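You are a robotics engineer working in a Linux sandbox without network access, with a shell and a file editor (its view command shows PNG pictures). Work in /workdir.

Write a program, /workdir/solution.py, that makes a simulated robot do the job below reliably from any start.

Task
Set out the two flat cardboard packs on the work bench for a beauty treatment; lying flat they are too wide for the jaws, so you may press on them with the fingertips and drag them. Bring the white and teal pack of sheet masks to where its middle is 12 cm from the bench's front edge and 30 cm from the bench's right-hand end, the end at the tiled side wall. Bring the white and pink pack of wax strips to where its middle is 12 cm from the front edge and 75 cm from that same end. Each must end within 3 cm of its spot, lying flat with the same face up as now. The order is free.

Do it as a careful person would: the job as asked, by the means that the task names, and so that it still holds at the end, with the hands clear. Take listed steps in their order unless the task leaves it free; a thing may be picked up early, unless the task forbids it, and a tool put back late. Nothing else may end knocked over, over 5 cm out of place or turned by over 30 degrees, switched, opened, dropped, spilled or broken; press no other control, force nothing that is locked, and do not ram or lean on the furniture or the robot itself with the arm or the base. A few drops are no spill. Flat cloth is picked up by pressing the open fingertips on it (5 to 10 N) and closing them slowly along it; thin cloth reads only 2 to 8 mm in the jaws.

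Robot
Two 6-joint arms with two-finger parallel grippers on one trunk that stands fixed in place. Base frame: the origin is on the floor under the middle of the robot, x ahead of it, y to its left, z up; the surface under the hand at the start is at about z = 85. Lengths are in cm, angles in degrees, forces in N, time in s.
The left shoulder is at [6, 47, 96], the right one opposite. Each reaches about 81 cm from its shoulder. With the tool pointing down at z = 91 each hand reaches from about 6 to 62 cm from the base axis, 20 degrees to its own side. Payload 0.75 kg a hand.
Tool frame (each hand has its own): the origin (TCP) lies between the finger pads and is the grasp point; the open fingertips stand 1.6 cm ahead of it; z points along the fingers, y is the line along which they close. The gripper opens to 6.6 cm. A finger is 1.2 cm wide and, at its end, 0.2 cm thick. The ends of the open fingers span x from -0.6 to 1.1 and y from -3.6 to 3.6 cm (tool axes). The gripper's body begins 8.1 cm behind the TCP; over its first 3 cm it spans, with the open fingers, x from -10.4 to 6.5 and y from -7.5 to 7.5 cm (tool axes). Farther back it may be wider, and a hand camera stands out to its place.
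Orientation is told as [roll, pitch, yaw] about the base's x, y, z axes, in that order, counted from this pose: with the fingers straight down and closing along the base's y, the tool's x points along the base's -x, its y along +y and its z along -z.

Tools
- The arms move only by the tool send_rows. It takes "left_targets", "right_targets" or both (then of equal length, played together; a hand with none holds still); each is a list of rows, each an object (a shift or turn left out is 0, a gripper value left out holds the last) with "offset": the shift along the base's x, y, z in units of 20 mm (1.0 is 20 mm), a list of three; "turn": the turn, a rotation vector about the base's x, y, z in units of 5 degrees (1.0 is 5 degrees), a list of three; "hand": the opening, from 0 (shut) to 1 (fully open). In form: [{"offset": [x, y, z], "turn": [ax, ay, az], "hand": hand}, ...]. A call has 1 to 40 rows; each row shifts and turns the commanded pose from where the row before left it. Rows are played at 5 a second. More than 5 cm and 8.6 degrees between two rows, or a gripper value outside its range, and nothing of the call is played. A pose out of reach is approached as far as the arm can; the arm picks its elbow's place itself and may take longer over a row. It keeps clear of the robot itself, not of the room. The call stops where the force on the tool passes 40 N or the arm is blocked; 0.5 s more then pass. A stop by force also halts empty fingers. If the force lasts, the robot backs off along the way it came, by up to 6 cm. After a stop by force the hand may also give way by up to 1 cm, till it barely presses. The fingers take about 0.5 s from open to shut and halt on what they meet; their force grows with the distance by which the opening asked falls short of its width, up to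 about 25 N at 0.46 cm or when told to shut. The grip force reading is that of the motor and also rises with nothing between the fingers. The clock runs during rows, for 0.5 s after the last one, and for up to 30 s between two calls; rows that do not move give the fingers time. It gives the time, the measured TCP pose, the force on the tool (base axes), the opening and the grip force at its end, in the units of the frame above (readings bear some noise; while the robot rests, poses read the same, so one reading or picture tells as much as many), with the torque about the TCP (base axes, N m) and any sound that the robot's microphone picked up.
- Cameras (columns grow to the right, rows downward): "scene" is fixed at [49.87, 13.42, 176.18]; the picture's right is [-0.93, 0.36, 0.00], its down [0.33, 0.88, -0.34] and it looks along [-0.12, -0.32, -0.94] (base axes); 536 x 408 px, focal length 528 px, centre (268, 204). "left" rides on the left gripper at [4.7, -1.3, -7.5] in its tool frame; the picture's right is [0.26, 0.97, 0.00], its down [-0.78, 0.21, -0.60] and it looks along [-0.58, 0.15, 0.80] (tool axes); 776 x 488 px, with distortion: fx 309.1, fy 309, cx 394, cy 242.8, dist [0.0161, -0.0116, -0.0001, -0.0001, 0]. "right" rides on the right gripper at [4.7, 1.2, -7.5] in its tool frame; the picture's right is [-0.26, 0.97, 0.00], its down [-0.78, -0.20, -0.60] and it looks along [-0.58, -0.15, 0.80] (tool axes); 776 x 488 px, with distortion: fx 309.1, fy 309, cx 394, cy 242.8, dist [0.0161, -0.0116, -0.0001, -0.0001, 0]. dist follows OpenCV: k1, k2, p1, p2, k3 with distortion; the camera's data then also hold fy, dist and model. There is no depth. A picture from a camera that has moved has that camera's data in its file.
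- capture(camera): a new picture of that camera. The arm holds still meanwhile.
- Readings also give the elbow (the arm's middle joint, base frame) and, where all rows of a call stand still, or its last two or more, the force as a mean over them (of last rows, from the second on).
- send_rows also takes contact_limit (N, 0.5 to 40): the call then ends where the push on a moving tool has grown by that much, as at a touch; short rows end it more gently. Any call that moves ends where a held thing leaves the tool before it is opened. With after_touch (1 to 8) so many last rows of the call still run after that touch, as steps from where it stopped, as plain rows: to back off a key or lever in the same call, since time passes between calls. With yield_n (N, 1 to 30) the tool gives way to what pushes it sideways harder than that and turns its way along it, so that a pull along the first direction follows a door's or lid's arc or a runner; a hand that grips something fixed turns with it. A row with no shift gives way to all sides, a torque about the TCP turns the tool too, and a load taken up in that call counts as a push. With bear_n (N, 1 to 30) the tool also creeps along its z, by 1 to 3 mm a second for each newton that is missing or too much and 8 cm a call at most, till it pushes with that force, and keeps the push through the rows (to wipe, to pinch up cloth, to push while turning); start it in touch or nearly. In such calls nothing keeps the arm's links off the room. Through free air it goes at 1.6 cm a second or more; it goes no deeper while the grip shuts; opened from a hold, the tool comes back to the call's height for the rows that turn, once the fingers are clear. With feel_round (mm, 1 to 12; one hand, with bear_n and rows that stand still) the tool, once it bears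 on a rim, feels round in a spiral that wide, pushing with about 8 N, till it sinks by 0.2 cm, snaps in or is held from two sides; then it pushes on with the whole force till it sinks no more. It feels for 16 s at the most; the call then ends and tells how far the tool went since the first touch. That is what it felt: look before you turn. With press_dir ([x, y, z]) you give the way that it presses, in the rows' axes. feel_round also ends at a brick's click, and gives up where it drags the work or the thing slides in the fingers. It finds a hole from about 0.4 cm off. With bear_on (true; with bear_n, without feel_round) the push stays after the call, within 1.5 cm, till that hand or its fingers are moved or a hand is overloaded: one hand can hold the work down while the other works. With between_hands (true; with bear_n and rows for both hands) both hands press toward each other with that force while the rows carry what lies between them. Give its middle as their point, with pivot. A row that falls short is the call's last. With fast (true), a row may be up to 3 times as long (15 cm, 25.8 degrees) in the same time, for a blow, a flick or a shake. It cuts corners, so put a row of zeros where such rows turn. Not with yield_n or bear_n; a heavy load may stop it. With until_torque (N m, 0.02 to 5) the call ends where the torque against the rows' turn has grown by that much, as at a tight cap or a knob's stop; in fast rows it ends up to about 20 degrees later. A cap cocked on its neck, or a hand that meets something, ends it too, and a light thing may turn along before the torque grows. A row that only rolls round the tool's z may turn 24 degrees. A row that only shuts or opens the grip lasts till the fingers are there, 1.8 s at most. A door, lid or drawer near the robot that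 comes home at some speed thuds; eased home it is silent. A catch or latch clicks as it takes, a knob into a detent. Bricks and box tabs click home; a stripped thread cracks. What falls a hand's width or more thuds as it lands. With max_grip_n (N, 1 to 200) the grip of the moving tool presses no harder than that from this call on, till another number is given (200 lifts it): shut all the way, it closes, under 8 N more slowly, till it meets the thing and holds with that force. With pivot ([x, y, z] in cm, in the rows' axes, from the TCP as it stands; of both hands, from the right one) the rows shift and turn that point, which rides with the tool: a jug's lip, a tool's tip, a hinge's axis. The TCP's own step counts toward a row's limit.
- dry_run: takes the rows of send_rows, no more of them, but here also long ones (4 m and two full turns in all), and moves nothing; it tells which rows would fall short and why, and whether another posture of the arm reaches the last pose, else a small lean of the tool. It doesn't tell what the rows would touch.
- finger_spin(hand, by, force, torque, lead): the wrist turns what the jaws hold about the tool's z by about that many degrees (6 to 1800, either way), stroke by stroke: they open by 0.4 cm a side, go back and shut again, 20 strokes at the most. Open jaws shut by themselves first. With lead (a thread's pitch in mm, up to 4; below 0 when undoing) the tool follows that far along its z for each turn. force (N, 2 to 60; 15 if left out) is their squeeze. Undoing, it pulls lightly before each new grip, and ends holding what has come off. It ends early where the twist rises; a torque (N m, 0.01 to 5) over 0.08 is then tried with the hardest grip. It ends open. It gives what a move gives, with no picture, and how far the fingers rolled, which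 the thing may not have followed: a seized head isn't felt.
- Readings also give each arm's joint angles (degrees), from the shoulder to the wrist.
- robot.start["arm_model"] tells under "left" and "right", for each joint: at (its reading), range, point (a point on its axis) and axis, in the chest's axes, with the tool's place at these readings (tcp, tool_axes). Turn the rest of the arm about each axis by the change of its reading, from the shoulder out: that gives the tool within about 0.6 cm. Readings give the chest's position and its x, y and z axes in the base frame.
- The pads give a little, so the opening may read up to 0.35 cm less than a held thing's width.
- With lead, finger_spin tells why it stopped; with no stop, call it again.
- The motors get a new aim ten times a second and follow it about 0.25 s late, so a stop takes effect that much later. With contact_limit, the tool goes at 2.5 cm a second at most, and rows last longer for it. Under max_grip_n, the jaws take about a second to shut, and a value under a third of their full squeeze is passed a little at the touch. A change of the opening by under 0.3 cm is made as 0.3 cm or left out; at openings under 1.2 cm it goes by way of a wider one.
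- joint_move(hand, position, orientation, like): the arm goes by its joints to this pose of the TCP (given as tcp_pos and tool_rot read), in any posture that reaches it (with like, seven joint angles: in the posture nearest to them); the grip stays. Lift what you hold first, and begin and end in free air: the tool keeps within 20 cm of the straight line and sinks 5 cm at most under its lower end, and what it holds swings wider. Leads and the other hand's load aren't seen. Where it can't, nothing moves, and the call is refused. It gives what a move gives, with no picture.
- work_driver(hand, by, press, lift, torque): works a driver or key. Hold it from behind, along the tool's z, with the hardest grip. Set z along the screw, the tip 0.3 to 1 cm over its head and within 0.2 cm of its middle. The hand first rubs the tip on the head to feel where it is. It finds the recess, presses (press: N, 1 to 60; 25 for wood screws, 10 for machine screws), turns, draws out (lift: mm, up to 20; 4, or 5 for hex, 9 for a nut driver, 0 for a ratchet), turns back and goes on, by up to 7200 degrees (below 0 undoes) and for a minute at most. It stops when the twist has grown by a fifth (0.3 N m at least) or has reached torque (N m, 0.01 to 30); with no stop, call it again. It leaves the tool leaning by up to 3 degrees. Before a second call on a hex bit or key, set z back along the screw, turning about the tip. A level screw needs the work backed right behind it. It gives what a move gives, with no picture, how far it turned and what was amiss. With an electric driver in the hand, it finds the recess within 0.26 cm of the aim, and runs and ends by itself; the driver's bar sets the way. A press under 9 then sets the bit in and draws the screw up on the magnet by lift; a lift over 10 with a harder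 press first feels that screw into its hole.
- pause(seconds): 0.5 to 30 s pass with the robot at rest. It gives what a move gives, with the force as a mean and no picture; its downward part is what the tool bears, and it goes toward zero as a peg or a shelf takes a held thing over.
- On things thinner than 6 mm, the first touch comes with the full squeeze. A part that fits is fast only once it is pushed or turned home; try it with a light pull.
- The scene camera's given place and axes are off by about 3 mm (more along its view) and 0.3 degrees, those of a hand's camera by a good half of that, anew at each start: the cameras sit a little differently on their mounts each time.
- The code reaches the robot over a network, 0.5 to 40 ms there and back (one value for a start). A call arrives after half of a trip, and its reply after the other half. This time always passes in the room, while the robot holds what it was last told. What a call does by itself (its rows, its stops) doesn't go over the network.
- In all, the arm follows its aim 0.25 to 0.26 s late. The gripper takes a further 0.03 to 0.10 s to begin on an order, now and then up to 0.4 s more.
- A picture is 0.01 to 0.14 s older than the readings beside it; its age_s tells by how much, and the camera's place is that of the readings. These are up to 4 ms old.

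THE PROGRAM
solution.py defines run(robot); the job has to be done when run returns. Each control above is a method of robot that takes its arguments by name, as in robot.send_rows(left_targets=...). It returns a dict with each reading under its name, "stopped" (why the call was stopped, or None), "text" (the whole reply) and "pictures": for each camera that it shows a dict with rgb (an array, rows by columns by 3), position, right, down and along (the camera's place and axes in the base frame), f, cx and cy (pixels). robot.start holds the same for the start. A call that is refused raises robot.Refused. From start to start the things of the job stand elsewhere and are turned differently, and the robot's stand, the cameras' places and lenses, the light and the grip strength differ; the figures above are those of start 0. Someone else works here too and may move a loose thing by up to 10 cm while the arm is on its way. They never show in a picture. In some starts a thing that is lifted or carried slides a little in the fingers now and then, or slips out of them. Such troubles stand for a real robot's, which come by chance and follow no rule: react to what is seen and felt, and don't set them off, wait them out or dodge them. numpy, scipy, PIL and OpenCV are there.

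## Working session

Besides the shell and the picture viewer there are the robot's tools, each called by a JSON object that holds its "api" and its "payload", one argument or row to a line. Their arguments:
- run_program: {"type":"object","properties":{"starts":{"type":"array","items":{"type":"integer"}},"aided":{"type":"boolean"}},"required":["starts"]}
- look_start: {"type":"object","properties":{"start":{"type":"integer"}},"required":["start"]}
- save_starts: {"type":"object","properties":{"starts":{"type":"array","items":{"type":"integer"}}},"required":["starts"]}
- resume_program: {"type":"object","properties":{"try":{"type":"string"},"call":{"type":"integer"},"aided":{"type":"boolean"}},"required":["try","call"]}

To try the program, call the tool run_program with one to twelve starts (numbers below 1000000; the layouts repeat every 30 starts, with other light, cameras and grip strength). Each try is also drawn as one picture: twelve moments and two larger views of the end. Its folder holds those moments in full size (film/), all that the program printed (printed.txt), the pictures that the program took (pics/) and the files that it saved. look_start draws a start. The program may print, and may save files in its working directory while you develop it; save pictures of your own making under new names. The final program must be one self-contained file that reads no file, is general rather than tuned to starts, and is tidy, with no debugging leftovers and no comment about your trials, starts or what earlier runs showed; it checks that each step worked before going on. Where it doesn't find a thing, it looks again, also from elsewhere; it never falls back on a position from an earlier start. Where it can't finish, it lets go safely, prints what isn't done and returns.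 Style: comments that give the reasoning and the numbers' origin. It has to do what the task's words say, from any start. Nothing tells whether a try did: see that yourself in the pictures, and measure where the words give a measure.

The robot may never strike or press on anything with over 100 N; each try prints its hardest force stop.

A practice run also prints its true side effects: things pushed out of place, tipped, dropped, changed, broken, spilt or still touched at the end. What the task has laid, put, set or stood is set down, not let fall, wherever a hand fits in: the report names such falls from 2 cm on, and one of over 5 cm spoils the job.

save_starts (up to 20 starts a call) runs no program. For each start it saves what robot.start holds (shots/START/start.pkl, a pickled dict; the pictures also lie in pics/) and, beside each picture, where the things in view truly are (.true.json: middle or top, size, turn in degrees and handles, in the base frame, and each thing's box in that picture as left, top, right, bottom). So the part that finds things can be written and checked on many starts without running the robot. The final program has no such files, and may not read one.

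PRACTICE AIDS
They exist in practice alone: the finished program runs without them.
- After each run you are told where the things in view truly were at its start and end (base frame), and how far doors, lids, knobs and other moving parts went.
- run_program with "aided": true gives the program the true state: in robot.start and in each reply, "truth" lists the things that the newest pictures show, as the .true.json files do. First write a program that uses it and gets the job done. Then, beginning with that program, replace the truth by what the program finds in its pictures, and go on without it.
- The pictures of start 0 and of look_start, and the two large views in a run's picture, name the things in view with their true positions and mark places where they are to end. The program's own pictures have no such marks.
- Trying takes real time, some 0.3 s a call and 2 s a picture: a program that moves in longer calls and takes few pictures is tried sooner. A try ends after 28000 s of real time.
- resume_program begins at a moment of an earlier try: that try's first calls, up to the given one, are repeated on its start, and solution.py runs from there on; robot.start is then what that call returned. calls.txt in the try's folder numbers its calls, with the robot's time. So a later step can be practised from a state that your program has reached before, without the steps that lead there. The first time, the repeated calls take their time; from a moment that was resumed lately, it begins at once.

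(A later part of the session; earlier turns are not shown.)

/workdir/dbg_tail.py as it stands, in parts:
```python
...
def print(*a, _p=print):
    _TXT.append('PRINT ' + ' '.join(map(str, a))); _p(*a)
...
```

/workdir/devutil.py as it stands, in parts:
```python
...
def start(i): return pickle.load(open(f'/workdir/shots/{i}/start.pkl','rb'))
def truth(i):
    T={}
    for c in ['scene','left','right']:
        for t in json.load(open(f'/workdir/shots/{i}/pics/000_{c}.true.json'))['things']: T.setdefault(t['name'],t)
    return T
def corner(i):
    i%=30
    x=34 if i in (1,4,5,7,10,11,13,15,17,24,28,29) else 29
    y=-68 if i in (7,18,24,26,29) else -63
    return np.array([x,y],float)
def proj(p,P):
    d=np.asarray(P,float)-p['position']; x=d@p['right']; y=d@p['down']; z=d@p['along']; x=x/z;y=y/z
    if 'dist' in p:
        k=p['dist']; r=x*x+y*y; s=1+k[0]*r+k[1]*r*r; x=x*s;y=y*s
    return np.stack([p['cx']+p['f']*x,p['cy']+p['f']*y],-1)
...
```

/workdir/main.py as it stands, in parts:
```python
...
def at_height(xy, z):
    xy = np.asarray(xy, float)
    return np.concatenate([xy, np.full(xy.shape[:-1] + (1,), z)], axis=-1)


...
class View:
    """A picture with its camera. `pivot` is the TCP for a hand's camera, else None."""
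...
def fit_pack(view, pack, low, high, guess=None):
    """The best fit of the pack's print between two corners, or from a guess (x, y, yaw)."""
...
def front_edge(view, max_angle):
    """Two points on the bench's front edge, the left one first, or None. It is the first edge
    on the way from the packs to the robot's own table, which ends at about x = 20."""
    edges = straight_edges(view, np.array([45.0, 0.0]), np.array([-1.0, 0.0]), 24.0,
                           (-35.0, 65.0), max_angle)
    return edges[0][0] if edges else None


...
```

View /workdir/runs/008_start17/film.png

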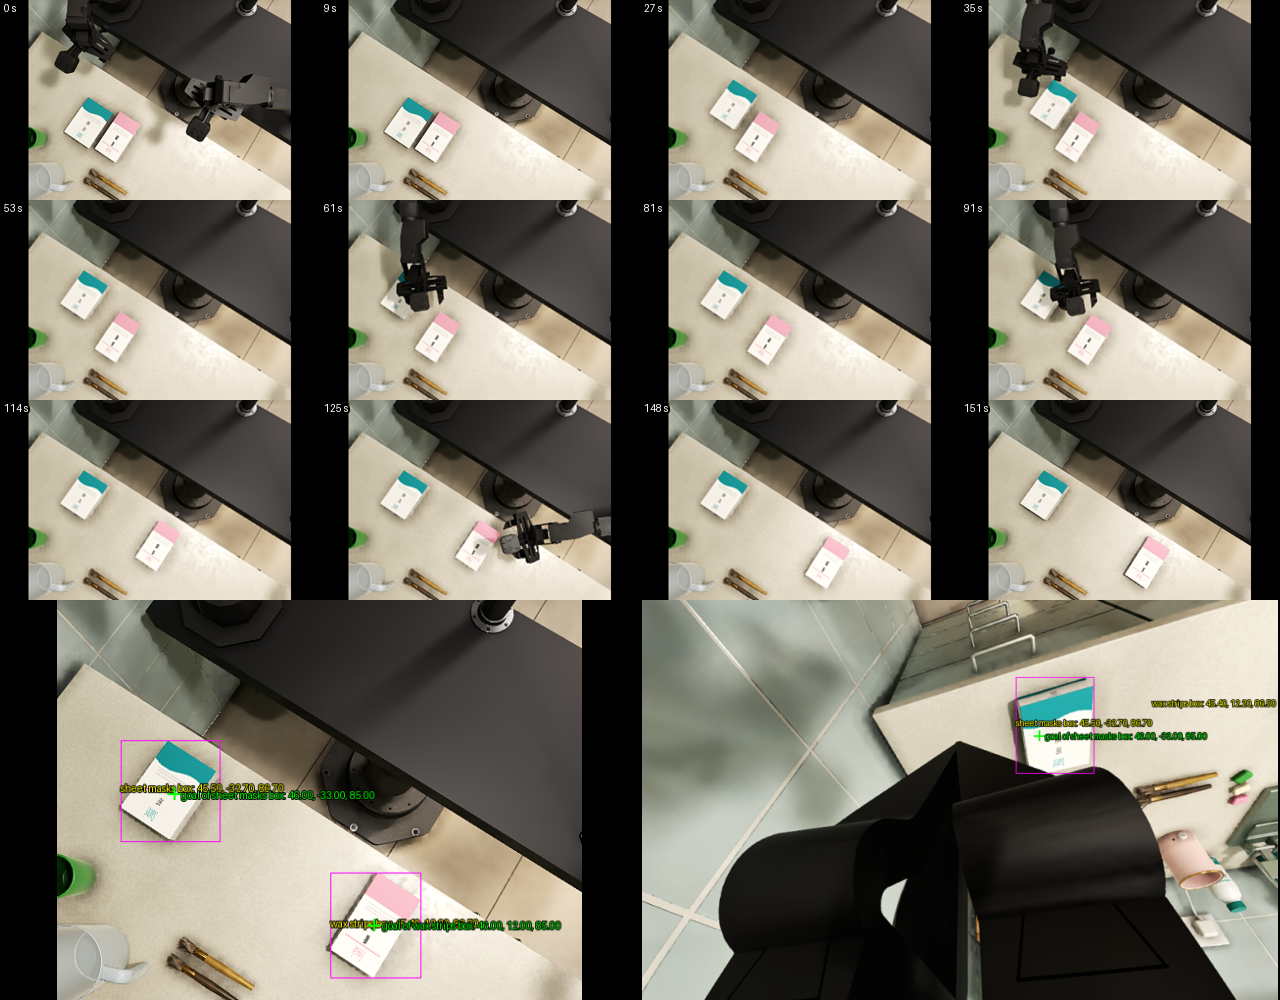

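```bash
cd /workdir && cat > show.py <<'E'
import sys,pickle,numpy as np,cv2
L=pickle.load(open(f'runs/{sys.argv[1]}/log.pkl','rb'))
ims=[]
for k in sys.argv[2:]:
    im=np.ascontiguousarray(L[int(k)][2]['rgb'][...,::-1]); im=cv2.resize(im,(776,488)); cv2.putText(im,k,(5,25),0,0.8,(0,0,255),2); ims.append(im)
if len(ims)%2: ims.append(ims[0]*0)
cv2.imwrite('pics/show.png',np.vstack([np.hstack(ims[i:i+2]) for i in range(0,len(ims),2)]))
E
python3 show.py 008_start17 4 9 16 18; grep -h "guess" runs/008*/txt.txt | awk '{print $2,$(NF-1),$NF}' | sort | awk '{printf "%s %s %s | ",$1,$2,$3}'
```

```text
pink 0.96 0.89 | pink 0.97 0.91 | pink 0.97 0.92 | pink 0.97 0.92 | pink 0.97 0.92 | pink 0.97 0.94 | pink 0.98 0.40 | pink 0.98 0.41 | pink 0.98 0.42 | pink 0.98 0.46 | pink 0.98 0.61 | pink 0.98 0.73 | pink 0.98 0.79 | pink 0.98 0.82 | pink 0.98 0.84 | pink 0.98 0.87 | pink 0.98 0.88 | pink 0.98 0.89 | pink 0.98 0.90 | pink 0.98 0.92 | pink 0.99 0.37 | pink 0.99 0.48 | pink 0.99 0.50 | pink 0.99 0.56 | pink 0.99 0.56 | pink 0.99 0.57 | pink 0.99 0.57 | pink 0.99 0.58 | pink 0.99 0.59 | pink 0.99 0.59 | pink 0.99 0.60 | pink 0.99 0.60 | pink 0.99 0.61 | pink 0.99 0.62 | pink 0.99 0.63 | pink 0.99 0.63 | pink 0.99 0.64 | pink 0.99 0.66 | pink 0.99 0.78 | pink 0.99 0.78 | pink 0.99 0.79 | pink 0.99 0.80 | pink 0.99 0.82 | pink 0.99 0.82 | pink 0.99 0.83 | pink 0.99 0.83 | pink 0.99 0.85 | pink 0.99 0.85 | pink 0.99 0.86 | pink 0.99 0.86 | pink 0.99 0.88 | pink 0.99 0.88 | pink 0.99 0.88 | teal -0.14 0.13 | teal 0.30 0.58 | teal 0.56 0.57 | teal 0.79 0.73 | teal 0.82 0.70 | teal 0.90 0.84 | teal 0.91 0.72 | teal 0.91 0.74 | teal 0.92 0.72 | teal 0.92 0.73 | teal 0.93 0.73 | teal 0.94 0.72 | teal 0.95 0.67 | teal 0.95 0.67 | teal 0.95 0.71 | teal 0.96 0.66 | teal 0.96 0.68 | teal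 0.96 0.68 | teal 0.96 0.70 | teal 0.96 0.70 | teal 0.96 0.75 | teal 0.96 0.81 | teal 0.96 0.84 | teal 0.97 0.75 | teal 0.97 0.75 | teal 0.97 0.90 | teal 0.98 0.77 | teal 0.98 0.80 | teal 0.98 0.80 | teal 0.98 0.88 | teal 0.99 0.78 | 
```

View /workdir/pics/show.png

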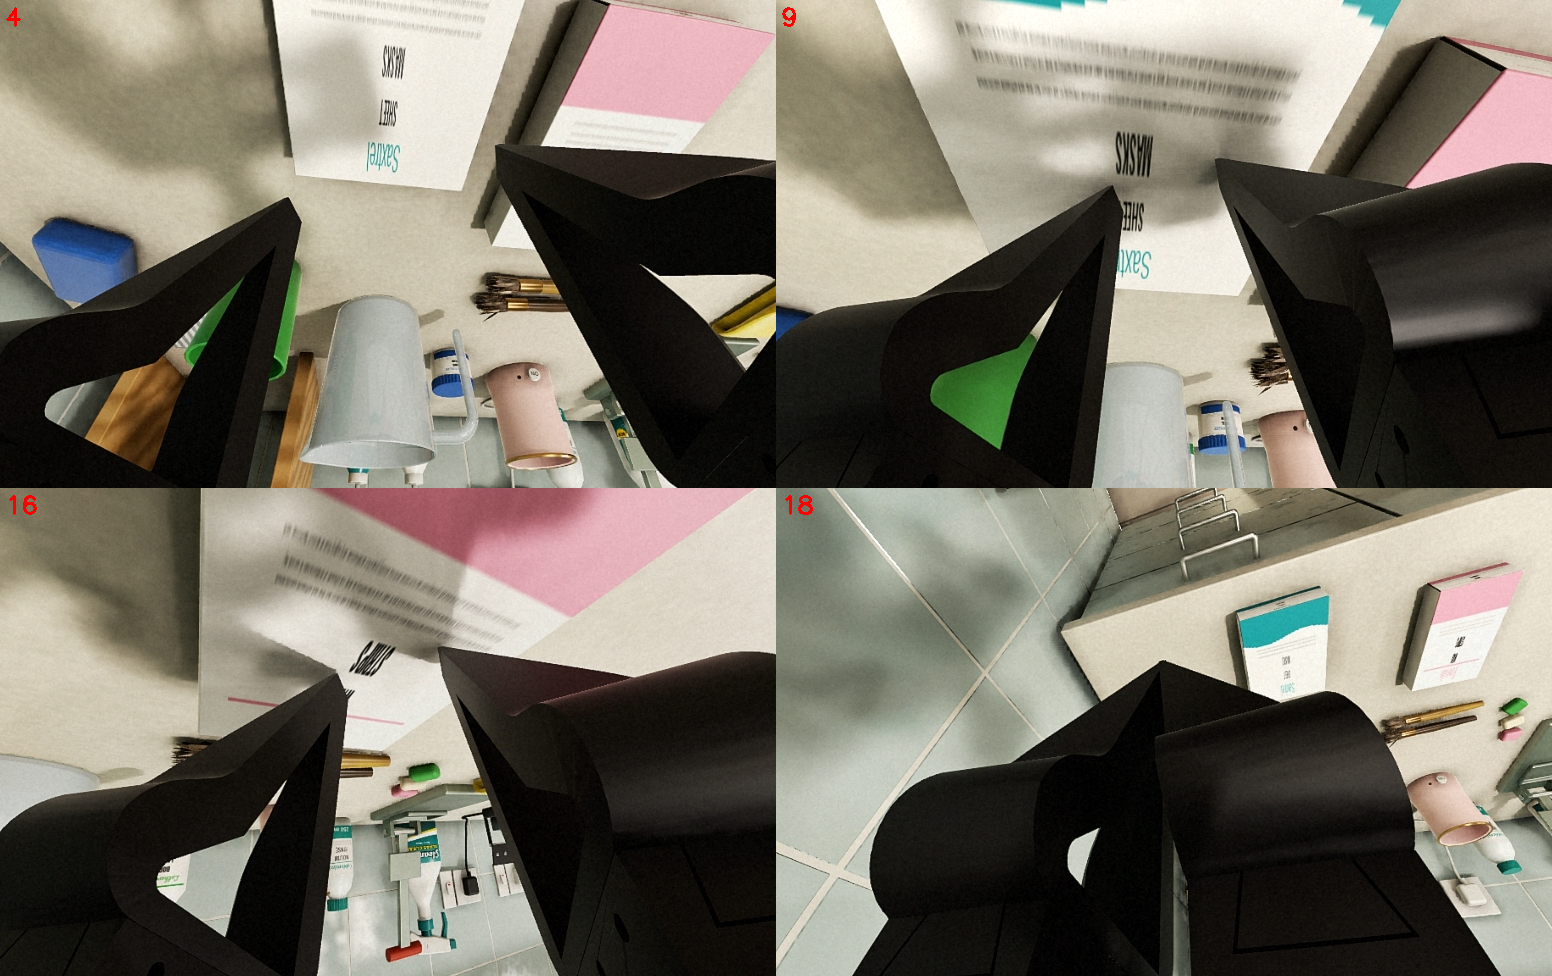

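{"api": "save_starts", "payload": {
  "starts": [200,201,202,203,204,205,206,207,208,209,210,211,212,213,214,215,216,217,218,219]
}}

```text
shots/200: start.pkl, pics/000_scene.true.json, pics/000_right.true.json, pics/000_left.true.json
shots/201: start.pkl, pics/000_scene.true.json, pics/000_right.true.json, pics/000_left.true.json
shots/202: start.pkl, pics/000_scene.true.json, pics/000_right.true.json, pics/000_left.true.json
shots/203: start.pkl, pics/000_scene.true.json, pics/000_right.true.json, pics/000_left.true.json
shots/204: start.pkl, pics/000_scene.true.json, pics/000_right.true.json, pics/000_left.true.json
shots/205: start.pkl, pics/000_scene.true.json, pics/000_right.true.json, pics/000_left.true.json
shots/206: start.pkl, pics/000_scene.true.json, pics/000_right.true.json, pics/000_left.true.json
shots/207: start.pkl, pics/000_scene.true.json, pics/000_right.true.json, pics/000_left.true.json
shots/208: start.pkl, pics/000_scene.true.json, pics/000_right.true.json, pics/000_left.true.json
shots/209: start.pkl, pics/000_scene.true.json, pics/000_right.true.json, pics/000_left.true.json
shots/210: start.pkl, pics/000_scene.true.json, pics/000_right.true.json, pics/000_left.true.json
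shots/211: start.pkl, pics/000_scene.true.json, pics/000_right.true.json, pics/000_left.true.json
shots/212: start.pkl, pics/000_scene.true.json, pics/000_right.true.json, pics/000_left.true.json
shots/213: start.pkl, pics/000_scene.true.json, pics/000_right.true.json, pics/000_left.true.json
shots/214: start.pkl, pics/000_scene.true.json, pics/000_right.true.json, pics/000_left.true.json
shots/215: start.pkl, pics/000_scene.true.json, pics/000_right.true.json, pics/000_left.true.json
shots/216: start.pkl, pics/000_scene.true.json, pics/000_right.true.json, pics/000_left.true.json
shots/217: start.pkl, pics/000_scene.true.json, pics/000_right.true.json, pics/000_left.true.json
shots/218: start.pkl, pics/000_scene.true.json, pics/000_right.true.json, pics/000_left.true.json
shots/219: start.pkl, pics/000_scene.true.json, pics/000_right.true.json, pics/000_left.true.json
```

{"api": "save_starts", "payload": {
  "starts": [220,221,222,223,224,225,226,227,228,229,230,231,232,233,234,235,236,237,238,239]
}}

```text
shots/220: start.pkl, pics/000_scene.true.json, pics/000_right.true.json, pics/000_left.true.json
shots/221: start.pkl, pics/000_scene.true.json, pics/000_right.true.json, pics/000_left.true.json
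shots/222: start.pkl, pics/000_scene.true.json, pics/000_right.true.json, pics/000_left.true.json
shots/223: start.pkl, pics/000_scene.true.json, pics/000_right.true.json, pics/000_left.true.json
shots/224: start.pkl, pics/000_scene.true.json, pics/000_right.true.json, pics/000_left.true.json
shots/225: start.pkl, pics/000_scene.true.json, pics/000_right.true.json, pics/000_left.true.json
shots/226: start.pkl, pics/000_scene.true.json, pics/000_right.true.json, pics/000_left.true.json
shots/227: start.pkl, pics/000_scene.true.json, pics/000_right.true.json, pics/000_left.true.json
shots/228: start.pkl, pics/000_scene.true.json, pics/000_right.true.json, pics/000_left.true.json
shots/229: start.pkl, pics/000_scene.true.json, pics/000_right.true.json, pics/000_left.true.json
shots/230: start.pkl, pics/000_scene.true.json, pics/000_right.true.json, pics/000_left.true.json
shots/231: start.pkl, pics/000_scene.true.json, pics/000_right.true.json, pics/000_left.true.json
shots/232: start.pkl, pics/000_scene.true.json, pics/000_right.true.json, pics/000_left.true.json
shots/233: start.pkl, pics/000_scene.true.json, pics/000_right.true.json, pics/000_left.true.json
shots/234: start.pkl, pics/000_scene.true.json, pics/000_right.true.json, pics/000_left.true.json
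shots/235: start.pkl, pics/000_scene.true.json, pics/000_right.true.json, pics/000_left.true.json
shots/236: start.pkl, pics/000_scene.true.json, pics/000_right.true.json, pics/000_left.true.json
shots/237: start.pkl, pics/000_scene.true.json, pics/000_right.true.json, pics/000_left.true.json
shots/238: start.pkl, pics/000_scene.true.json, pics/000_right.true.json, pics/000_left.true.json
shots/239: start.pkl, pics/000_scene.true.json, pics/000_right.true.json, pics/000_left.true.json
```

{"api": "save_starts", "payload": {
  "starts": [240,241,242,243,244,245,246,247,248,249,250,251,252,253,254,255,256,257,258,259]
}}

```text
shots/240: start.pkl, pics/000_scene.true.json, pics/000_right.true.json, pics/000_left.true.json
shots/241: start.pkl, pics/000_scene.true.json, pics/000_right.true.json, pics/000_left.true.json
shots/242: start.pkl, pics/000_scene.true.json, pics/000_right.true.json, pics/000_left.true.json
shots/243: start.pkl, pics/000_scene.true.json, pics/000_right.true.json, pics/000_left.true.json
shots/244: start.pkl, pics/000_scene.true.json, pics/000_right.true.json, pics/000_left.true.json
shots/245: start.pkl, pics/000_scene.true.json, pics/000_right.true.json, pics/000_left.true.json
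shots/246: start.pkl, pics/000_scene.true.json, pics/000_right.true.json, pics/000_left.true.json
shots/247: start.pkl, pics/000_scene.true.json, pics/000_right.true.json, pics/000_left.true.json
shots/248: start.pkl, pics/000_scene.true.json, pics/000_right.true.json, pics/000_left.true.json
shots/249: start.pkl, pics/000_scene.true.json, pics/000_right.true.json, pics/000_left.true.json
shots/250: start.pkl, pics/000_scene.true.json, pics/000_right.true.json, pics/000_left.true.json
shots/251: start.pkl, pics/000_scene.true.json, pics/000_right.true.json, pics/000_left.true.json
shots/252: start.pkl, pics/000_scene.true.json, pics/000_right.true.json, pics/000_left.true.json
shots/253: start.pkl, pics/000_scene.true.json, pics/000_right.true.json, pics/000_left.true.json
shots/254: start.pkl, pics/000_scene.true.json, pics/000_right.true.json, pics/000_left.true.json
shots/255: start.pkl, pics/000_scene.true.json, pics/000_right.true.json, pics/000_left.true.json
shots/256: start.pkl, pics/000_scene.true.json, pics/000_right.true.json, pics/000_left.true.json
shots/257: start.pkl, pics/000_scene.true.json, pics/000_right.true.json, pics/000_left.true.json
shots/258: start.pkl, pics/000_scene.true.json, pics/000_right.true.json, pics/000_left.true.json
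shots/259: start.pkl, pics/000_scene.true.json, pics/000_right.true.json, pics/000_left.true.json
```

```bash
cd /workdir && nproc && cat > t6.py <<'E'
import numpy as np, sys
from multiprocessing import Pool
import devutil as D, main as M
def one(i):
    S=D.start(i); T=D.truth(i); v=M.View(S['pictures']['scene']); c=D.corner(i)
    out=f"{i:4d} "
    for p,n in((M.MASKS,'sheet masks box'),(M.STRIPS,'wax strips box')):
        s=M.fit_pack(v,p,M.WORK_LOW,M.WORK_HIGH)
        e=np.linalg.norm(s.xy-T[n]['centre'][:2]) if n in T else -1
        out+=f"{p.colour} {s.colour:.2f} {s.ink:.2f} e{e:4.1f} {'  ' if s.colour>.8 and s.ink>.7 else '!!'}| "
    f=M.front_edge(v,8.0)
    if f is None: out+="NO FRONT"
    else:
        xs=np.interp([c[1]+30,c[1]+75],f[::-1,1],f[::-1,0])-c[0]
        out+=f"front err {np.round(xs,1)} span {f[0,1]-f[1,1]:.0f} {'!!!' if np.abs(xs).max()>1 else ''}"
    return out
if __name__=='__main__':
    with Pool(4) as P:
        for o in P.map(one,range(200,260)): print(o)
E
python3 t6.py
```

```text
2
 200 teal 0.91 0.90 e 0.3   | pink 0.99 0.92 e 0.3   | front err [-0.1 -0.2] span 80 
 201 teal 0.99 0.93 e 0.3   | pink 0.99 0.93 e 0.4   | front err [-0.   0.2] span 83 
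 202 teal 0.99 0.90 e 1.2   | pink 0.98 0.28 e 1.1 !!| front err [0.7 0.6] span 90 
 203 teal 0.99 0.91 e 1.1   | pink 0.99 0.92 e 1.2   | front err [0.3 0.5] span 89 
 204 teal 0.99 0.91 e 0.3   | pink 0.99 0.93 e 0.4   | front err [0.1 0.2] span 84 
 205 teal 0.99 0.90 e 0.4   | pink 0.98 0.93 e 0.4   | front err [-0.4 -0.6] span 83 
 206 teal 0.99 0.87 e 0.3   | pink 0.99 0.90 e 0.2   | front err [-0.  -0.2] span 89 
 207 teal 0.99 0.94 e 0.4   | pink 0.99 0.94 e 0.6   | front err [-0.  -0.1] span 80 
 208 teal 0.99 0.92 e 0.4   | pink 0.96 0.93 e 0.4   | front err [-0.   0.2] span 75 
 209 teal 0.99 0.91 e 0.8   | pink 0.99 0.93 e 0.7   | front err [-0.8 -0.7] span 89 
 210 teal 0.99 0.90 e 0.6   | pink 0.98 0.92 e 0.5   | front err [-0.2 -0.3] span 86 
 211 teal 0.99 0.87 e 0.3   | pink 0.99 0.91 e 0.2   | front err [-0.6 -0.4] span 82 
 212 teal 0.99 0.92 e 0.4   | pink 0.99 0.93 e 0.4   | front err [-0.2 -0.3] span 80 
 213 teal 0.99 0.92 e 0.7   | pink 0.99 0.93 e 0.7   | front err [-0.6 -0.7] span 64 
 214 teal 0.99 0.88 e 0.8   | pink 0.99 0.91 e 0.9   | front err [-0.8 -0.9] span 61 
 215 teal 0.99 0.91 e 0.1   | pink 0.98 0.93 e 0.3   | front err [-0.1 -0.1] span 90 
 216 teal 0.82 0.85 e 0.4   | pink 0.98 0.92 e 0.4   | front err [0.2 0.3] span 88 
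 217 teal 0.99 0.89 e 0.3   | pink 0.98 0.92 e 0.3   | front err [-0.5 -0.5] span 80 
 218 teal 0.99 0.90 e 0.1   | pink 0.99 0.91 e 0.0   | front err [-0.1 -0.3] span 64 
 219 teal 0.99 0.85 e 0.3   | pink 0.97 0.89 e 0.3   | front err [1.8 0.3] span 57 !!!
 220 teal 0.98 0.88 e 0.6   | pink 0.98 0.92 e 0.5   | front err [0.2 0.2] span 82 
 221 teal 0.99 0.91 e 0.4   | pink 0.99 0.91 e 0.6   | front err [0.2 0.2] span 87 
 222 teal 0.82 0.44 e10.2 !!| pink 0.99 0.87 e 0.3   | front err [-0.1 -0.1] span 89 
 223 teal 0.99 0.90 e 0.4   | pink 0.99 0.92 e 0.5   | front err [-0.4 -0.7] span 74 
 224 teal 0.99 0.91 e 0.5   | pink 0.93 0.88 e 0.4   | front err [-0.3 -0.2] span 78 
 225 teal 0.99 0.90 e 0.4   | pink 0.99 0.90 e 0.5   | front err [-0.4 -0.5] span 82 
 226 teal 0.99 0.89 e 0.5   | pink 0.63 0.86 e 0.5 !!| front err [-0.3  0. ] span 79 
 227 teal 0.99 0.91 e 0.7   | pink 0.99 0.93 e 0.8   | front err [-0.2 -0.3] span 85 
 228 teal 0.99 0.93 e 0.5   | pink 0.99 0.94 e 0.4   | front err [-0.6 -0.6] span 89 
 229 teal 0.88 0.89 e 1.4   | pink 0.82 0.92 e 1.4   | front err [-1.3 -1.3] span 91 !!!
 230 teal 0.99 0.87 e 0.4   | pink 0.97 0.89 e 0.4   | front err [-0.2  0.2] span 75 
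 231 teal 0.99 0.91 e 0.6   | pink 0.99 0.92 e 0.4   | front err [-0.7 -0.5] span 86 
 232 teal 0.99 0.90 e 0.5   | pink 0.95 0.93 e 0.5   | front err [0.4 0.3] span 87 
 233 teal 0.99 0.90 e 0.5   | pink 0.99 0.92 e 0.4   | front err [-0.8 -0.6] span 85 
 234 teal 0.99 0.90 e 0.0   | pink 0.99 0.93 e 0.1   | front err [-0.2 -0.3] span 75 
 235 teal 0.99 0.92 e 0.4   | pink 0.99 0.94 e 0.4   | front err [-0.6 -0.6] span 92 
 236 teal 0.99 0.91 e 0.2   | pink 0.99 0.92 e 0.3   | front err [-0.2 -0.3] span 86 
 237 teal 0.91 0.89 e 0.8   | pink 0.99 0.92 e 0.7   | front err [0.1 0.5] span 46 
 238 teal 0.99 0.89 e 0.2   | pink 0.97 0.94 e 0.0   | front err [-0.4 -0.1] span 90 
 239 teal 0.99 0.91 e 0.5   | pink 0.99 0.93 e 0.5   | front err [-0.3 -0.1] span 59 
 240 teal 0.99 0.90 e 0.3   | pink 0.99 0.92 e 0.3   | front err [-0.3 -0.6] span 85 
 241 teal 0.99 0.90 e 0.4   | pink 0.99 0.92 e 0.4   | front err [0.1 0.1] span 88 
 242 teal 0.99 0.93 e 0.6   | pink 0.99 0.95 e 0.5   | front err [-0.5 -0.5] span 69 
 243 teal 0.99 0.92 e 0.7   | pink 0.99 0.93 e 0.6   | front err [-0.8 -0.7] span 78 
 244 teal 0.99 0.92 e 0.5   | pink 0.99 0.93 e 0.6   | front err [-0.   0.2] span 89 
 245 teal 0.99 0.89 e 0.8   | pink 0.98 0.92 e 0.8   | front err [-0.2 -0.2] span 88 
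 246 teal 0.99 0.88 e 0.8   | pink 0.99 0.90 e 0.9   | front err [0.2 0.4] span 88 
 247 teal 0.99 0.89 e 1.0   | pink 0.98 0.92 e 1.1   | front err [-0.2 -0.3] span 91 
 248 teal 0.99 0.87 e 0.1   | pink 0.64 0.84 e 0.0 !!| front err [-0.2 -0.2] span 89 
 249 teal 0.98 0.89 e 0.3   | pink 0.99 0.92 e 0.2   | front err [-0.2 -0.4] span 85 
 250 teal 0.99 0.86 e 0.8   | pink 0.99 0.88 e 0.7   | front err [ 1.2 -0.7] span 66 !!!
 251 teal 0.99 0.90 e 0.3   | pink 0.99 0.93 e 0.4   | front err [0.2 0.2] span 87 
 252 teal 0.99 0.88 e 0.7   | pink 0.76 0.89 e 0.5 !!| front err [-0.6 -0.6] span 66 
 253 teal 0.99 0.90 e 0.5   | pink 0.99 0.92 e 0.5   | front err [-0.6 -0.6] span 88 
 254 teal 0.99 0.88 e 0.9   | pink 0.95 0.84 e 0.8   | front err [2.6 0.9] span 63 !!!
 255 teal 0.99 0.84 e 0.5   | pink 0.98 0.91 e 0.5   | front err [-0.7 -0.8] span 88 
 256 teal 0.99 0.93 e 0.8   | pink 0.99 0.94 e 0.8   | front err [-0.9 -0.6] span 85 
 257 teal 0.99 0.89 e 0.3   | pink 0.99 0.92 e 0.4   | front err [0.1 0.2] span 88 
 258 teal 0.99 0.90 e 0.2   | pink 0.99 0.91 e 0.4   | front err [-0.2 -0.1] span 82 
 259 teal 0.89 0.86 e 0.3   | pink 0.99 0.93 e 0.1   | front err [-0.2 -0.3] span 88 
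```

```bash
cd /workdir && cat > t7.py <<'E'
import numpy as np, sys, cv2
import devutil as D, main as M
ims=[]
for i in map(int,sys.argv[1:]):
    S=D.start(i); p=S['pictures']['scene']; im=np.ascontiguousarray(p['rgb'][...,::-1]); v=M.View(p)
    f=M.front_edge(v,8.0)
    if f is not None:
        for q in D.proj(p,M.at_height(f,85.)): cv2.circle(im,tuple(map(int,q)),3,(0,0,255),1)
    cv2.putText(im,str(i),(5,25),0,0.8,(0,0,255),2); ims.append(im)
while len(ims)%3: ims.append(ims[0]*0)
cv2.imwrite('pics/show.png',np.vstack([np.hstack(ims[i:i+3]) for i in range(0,len(ims),3)]))
E
python3 t7.py 219 250 254 202 222 226 248 252 229
```

```text
(no output)
```

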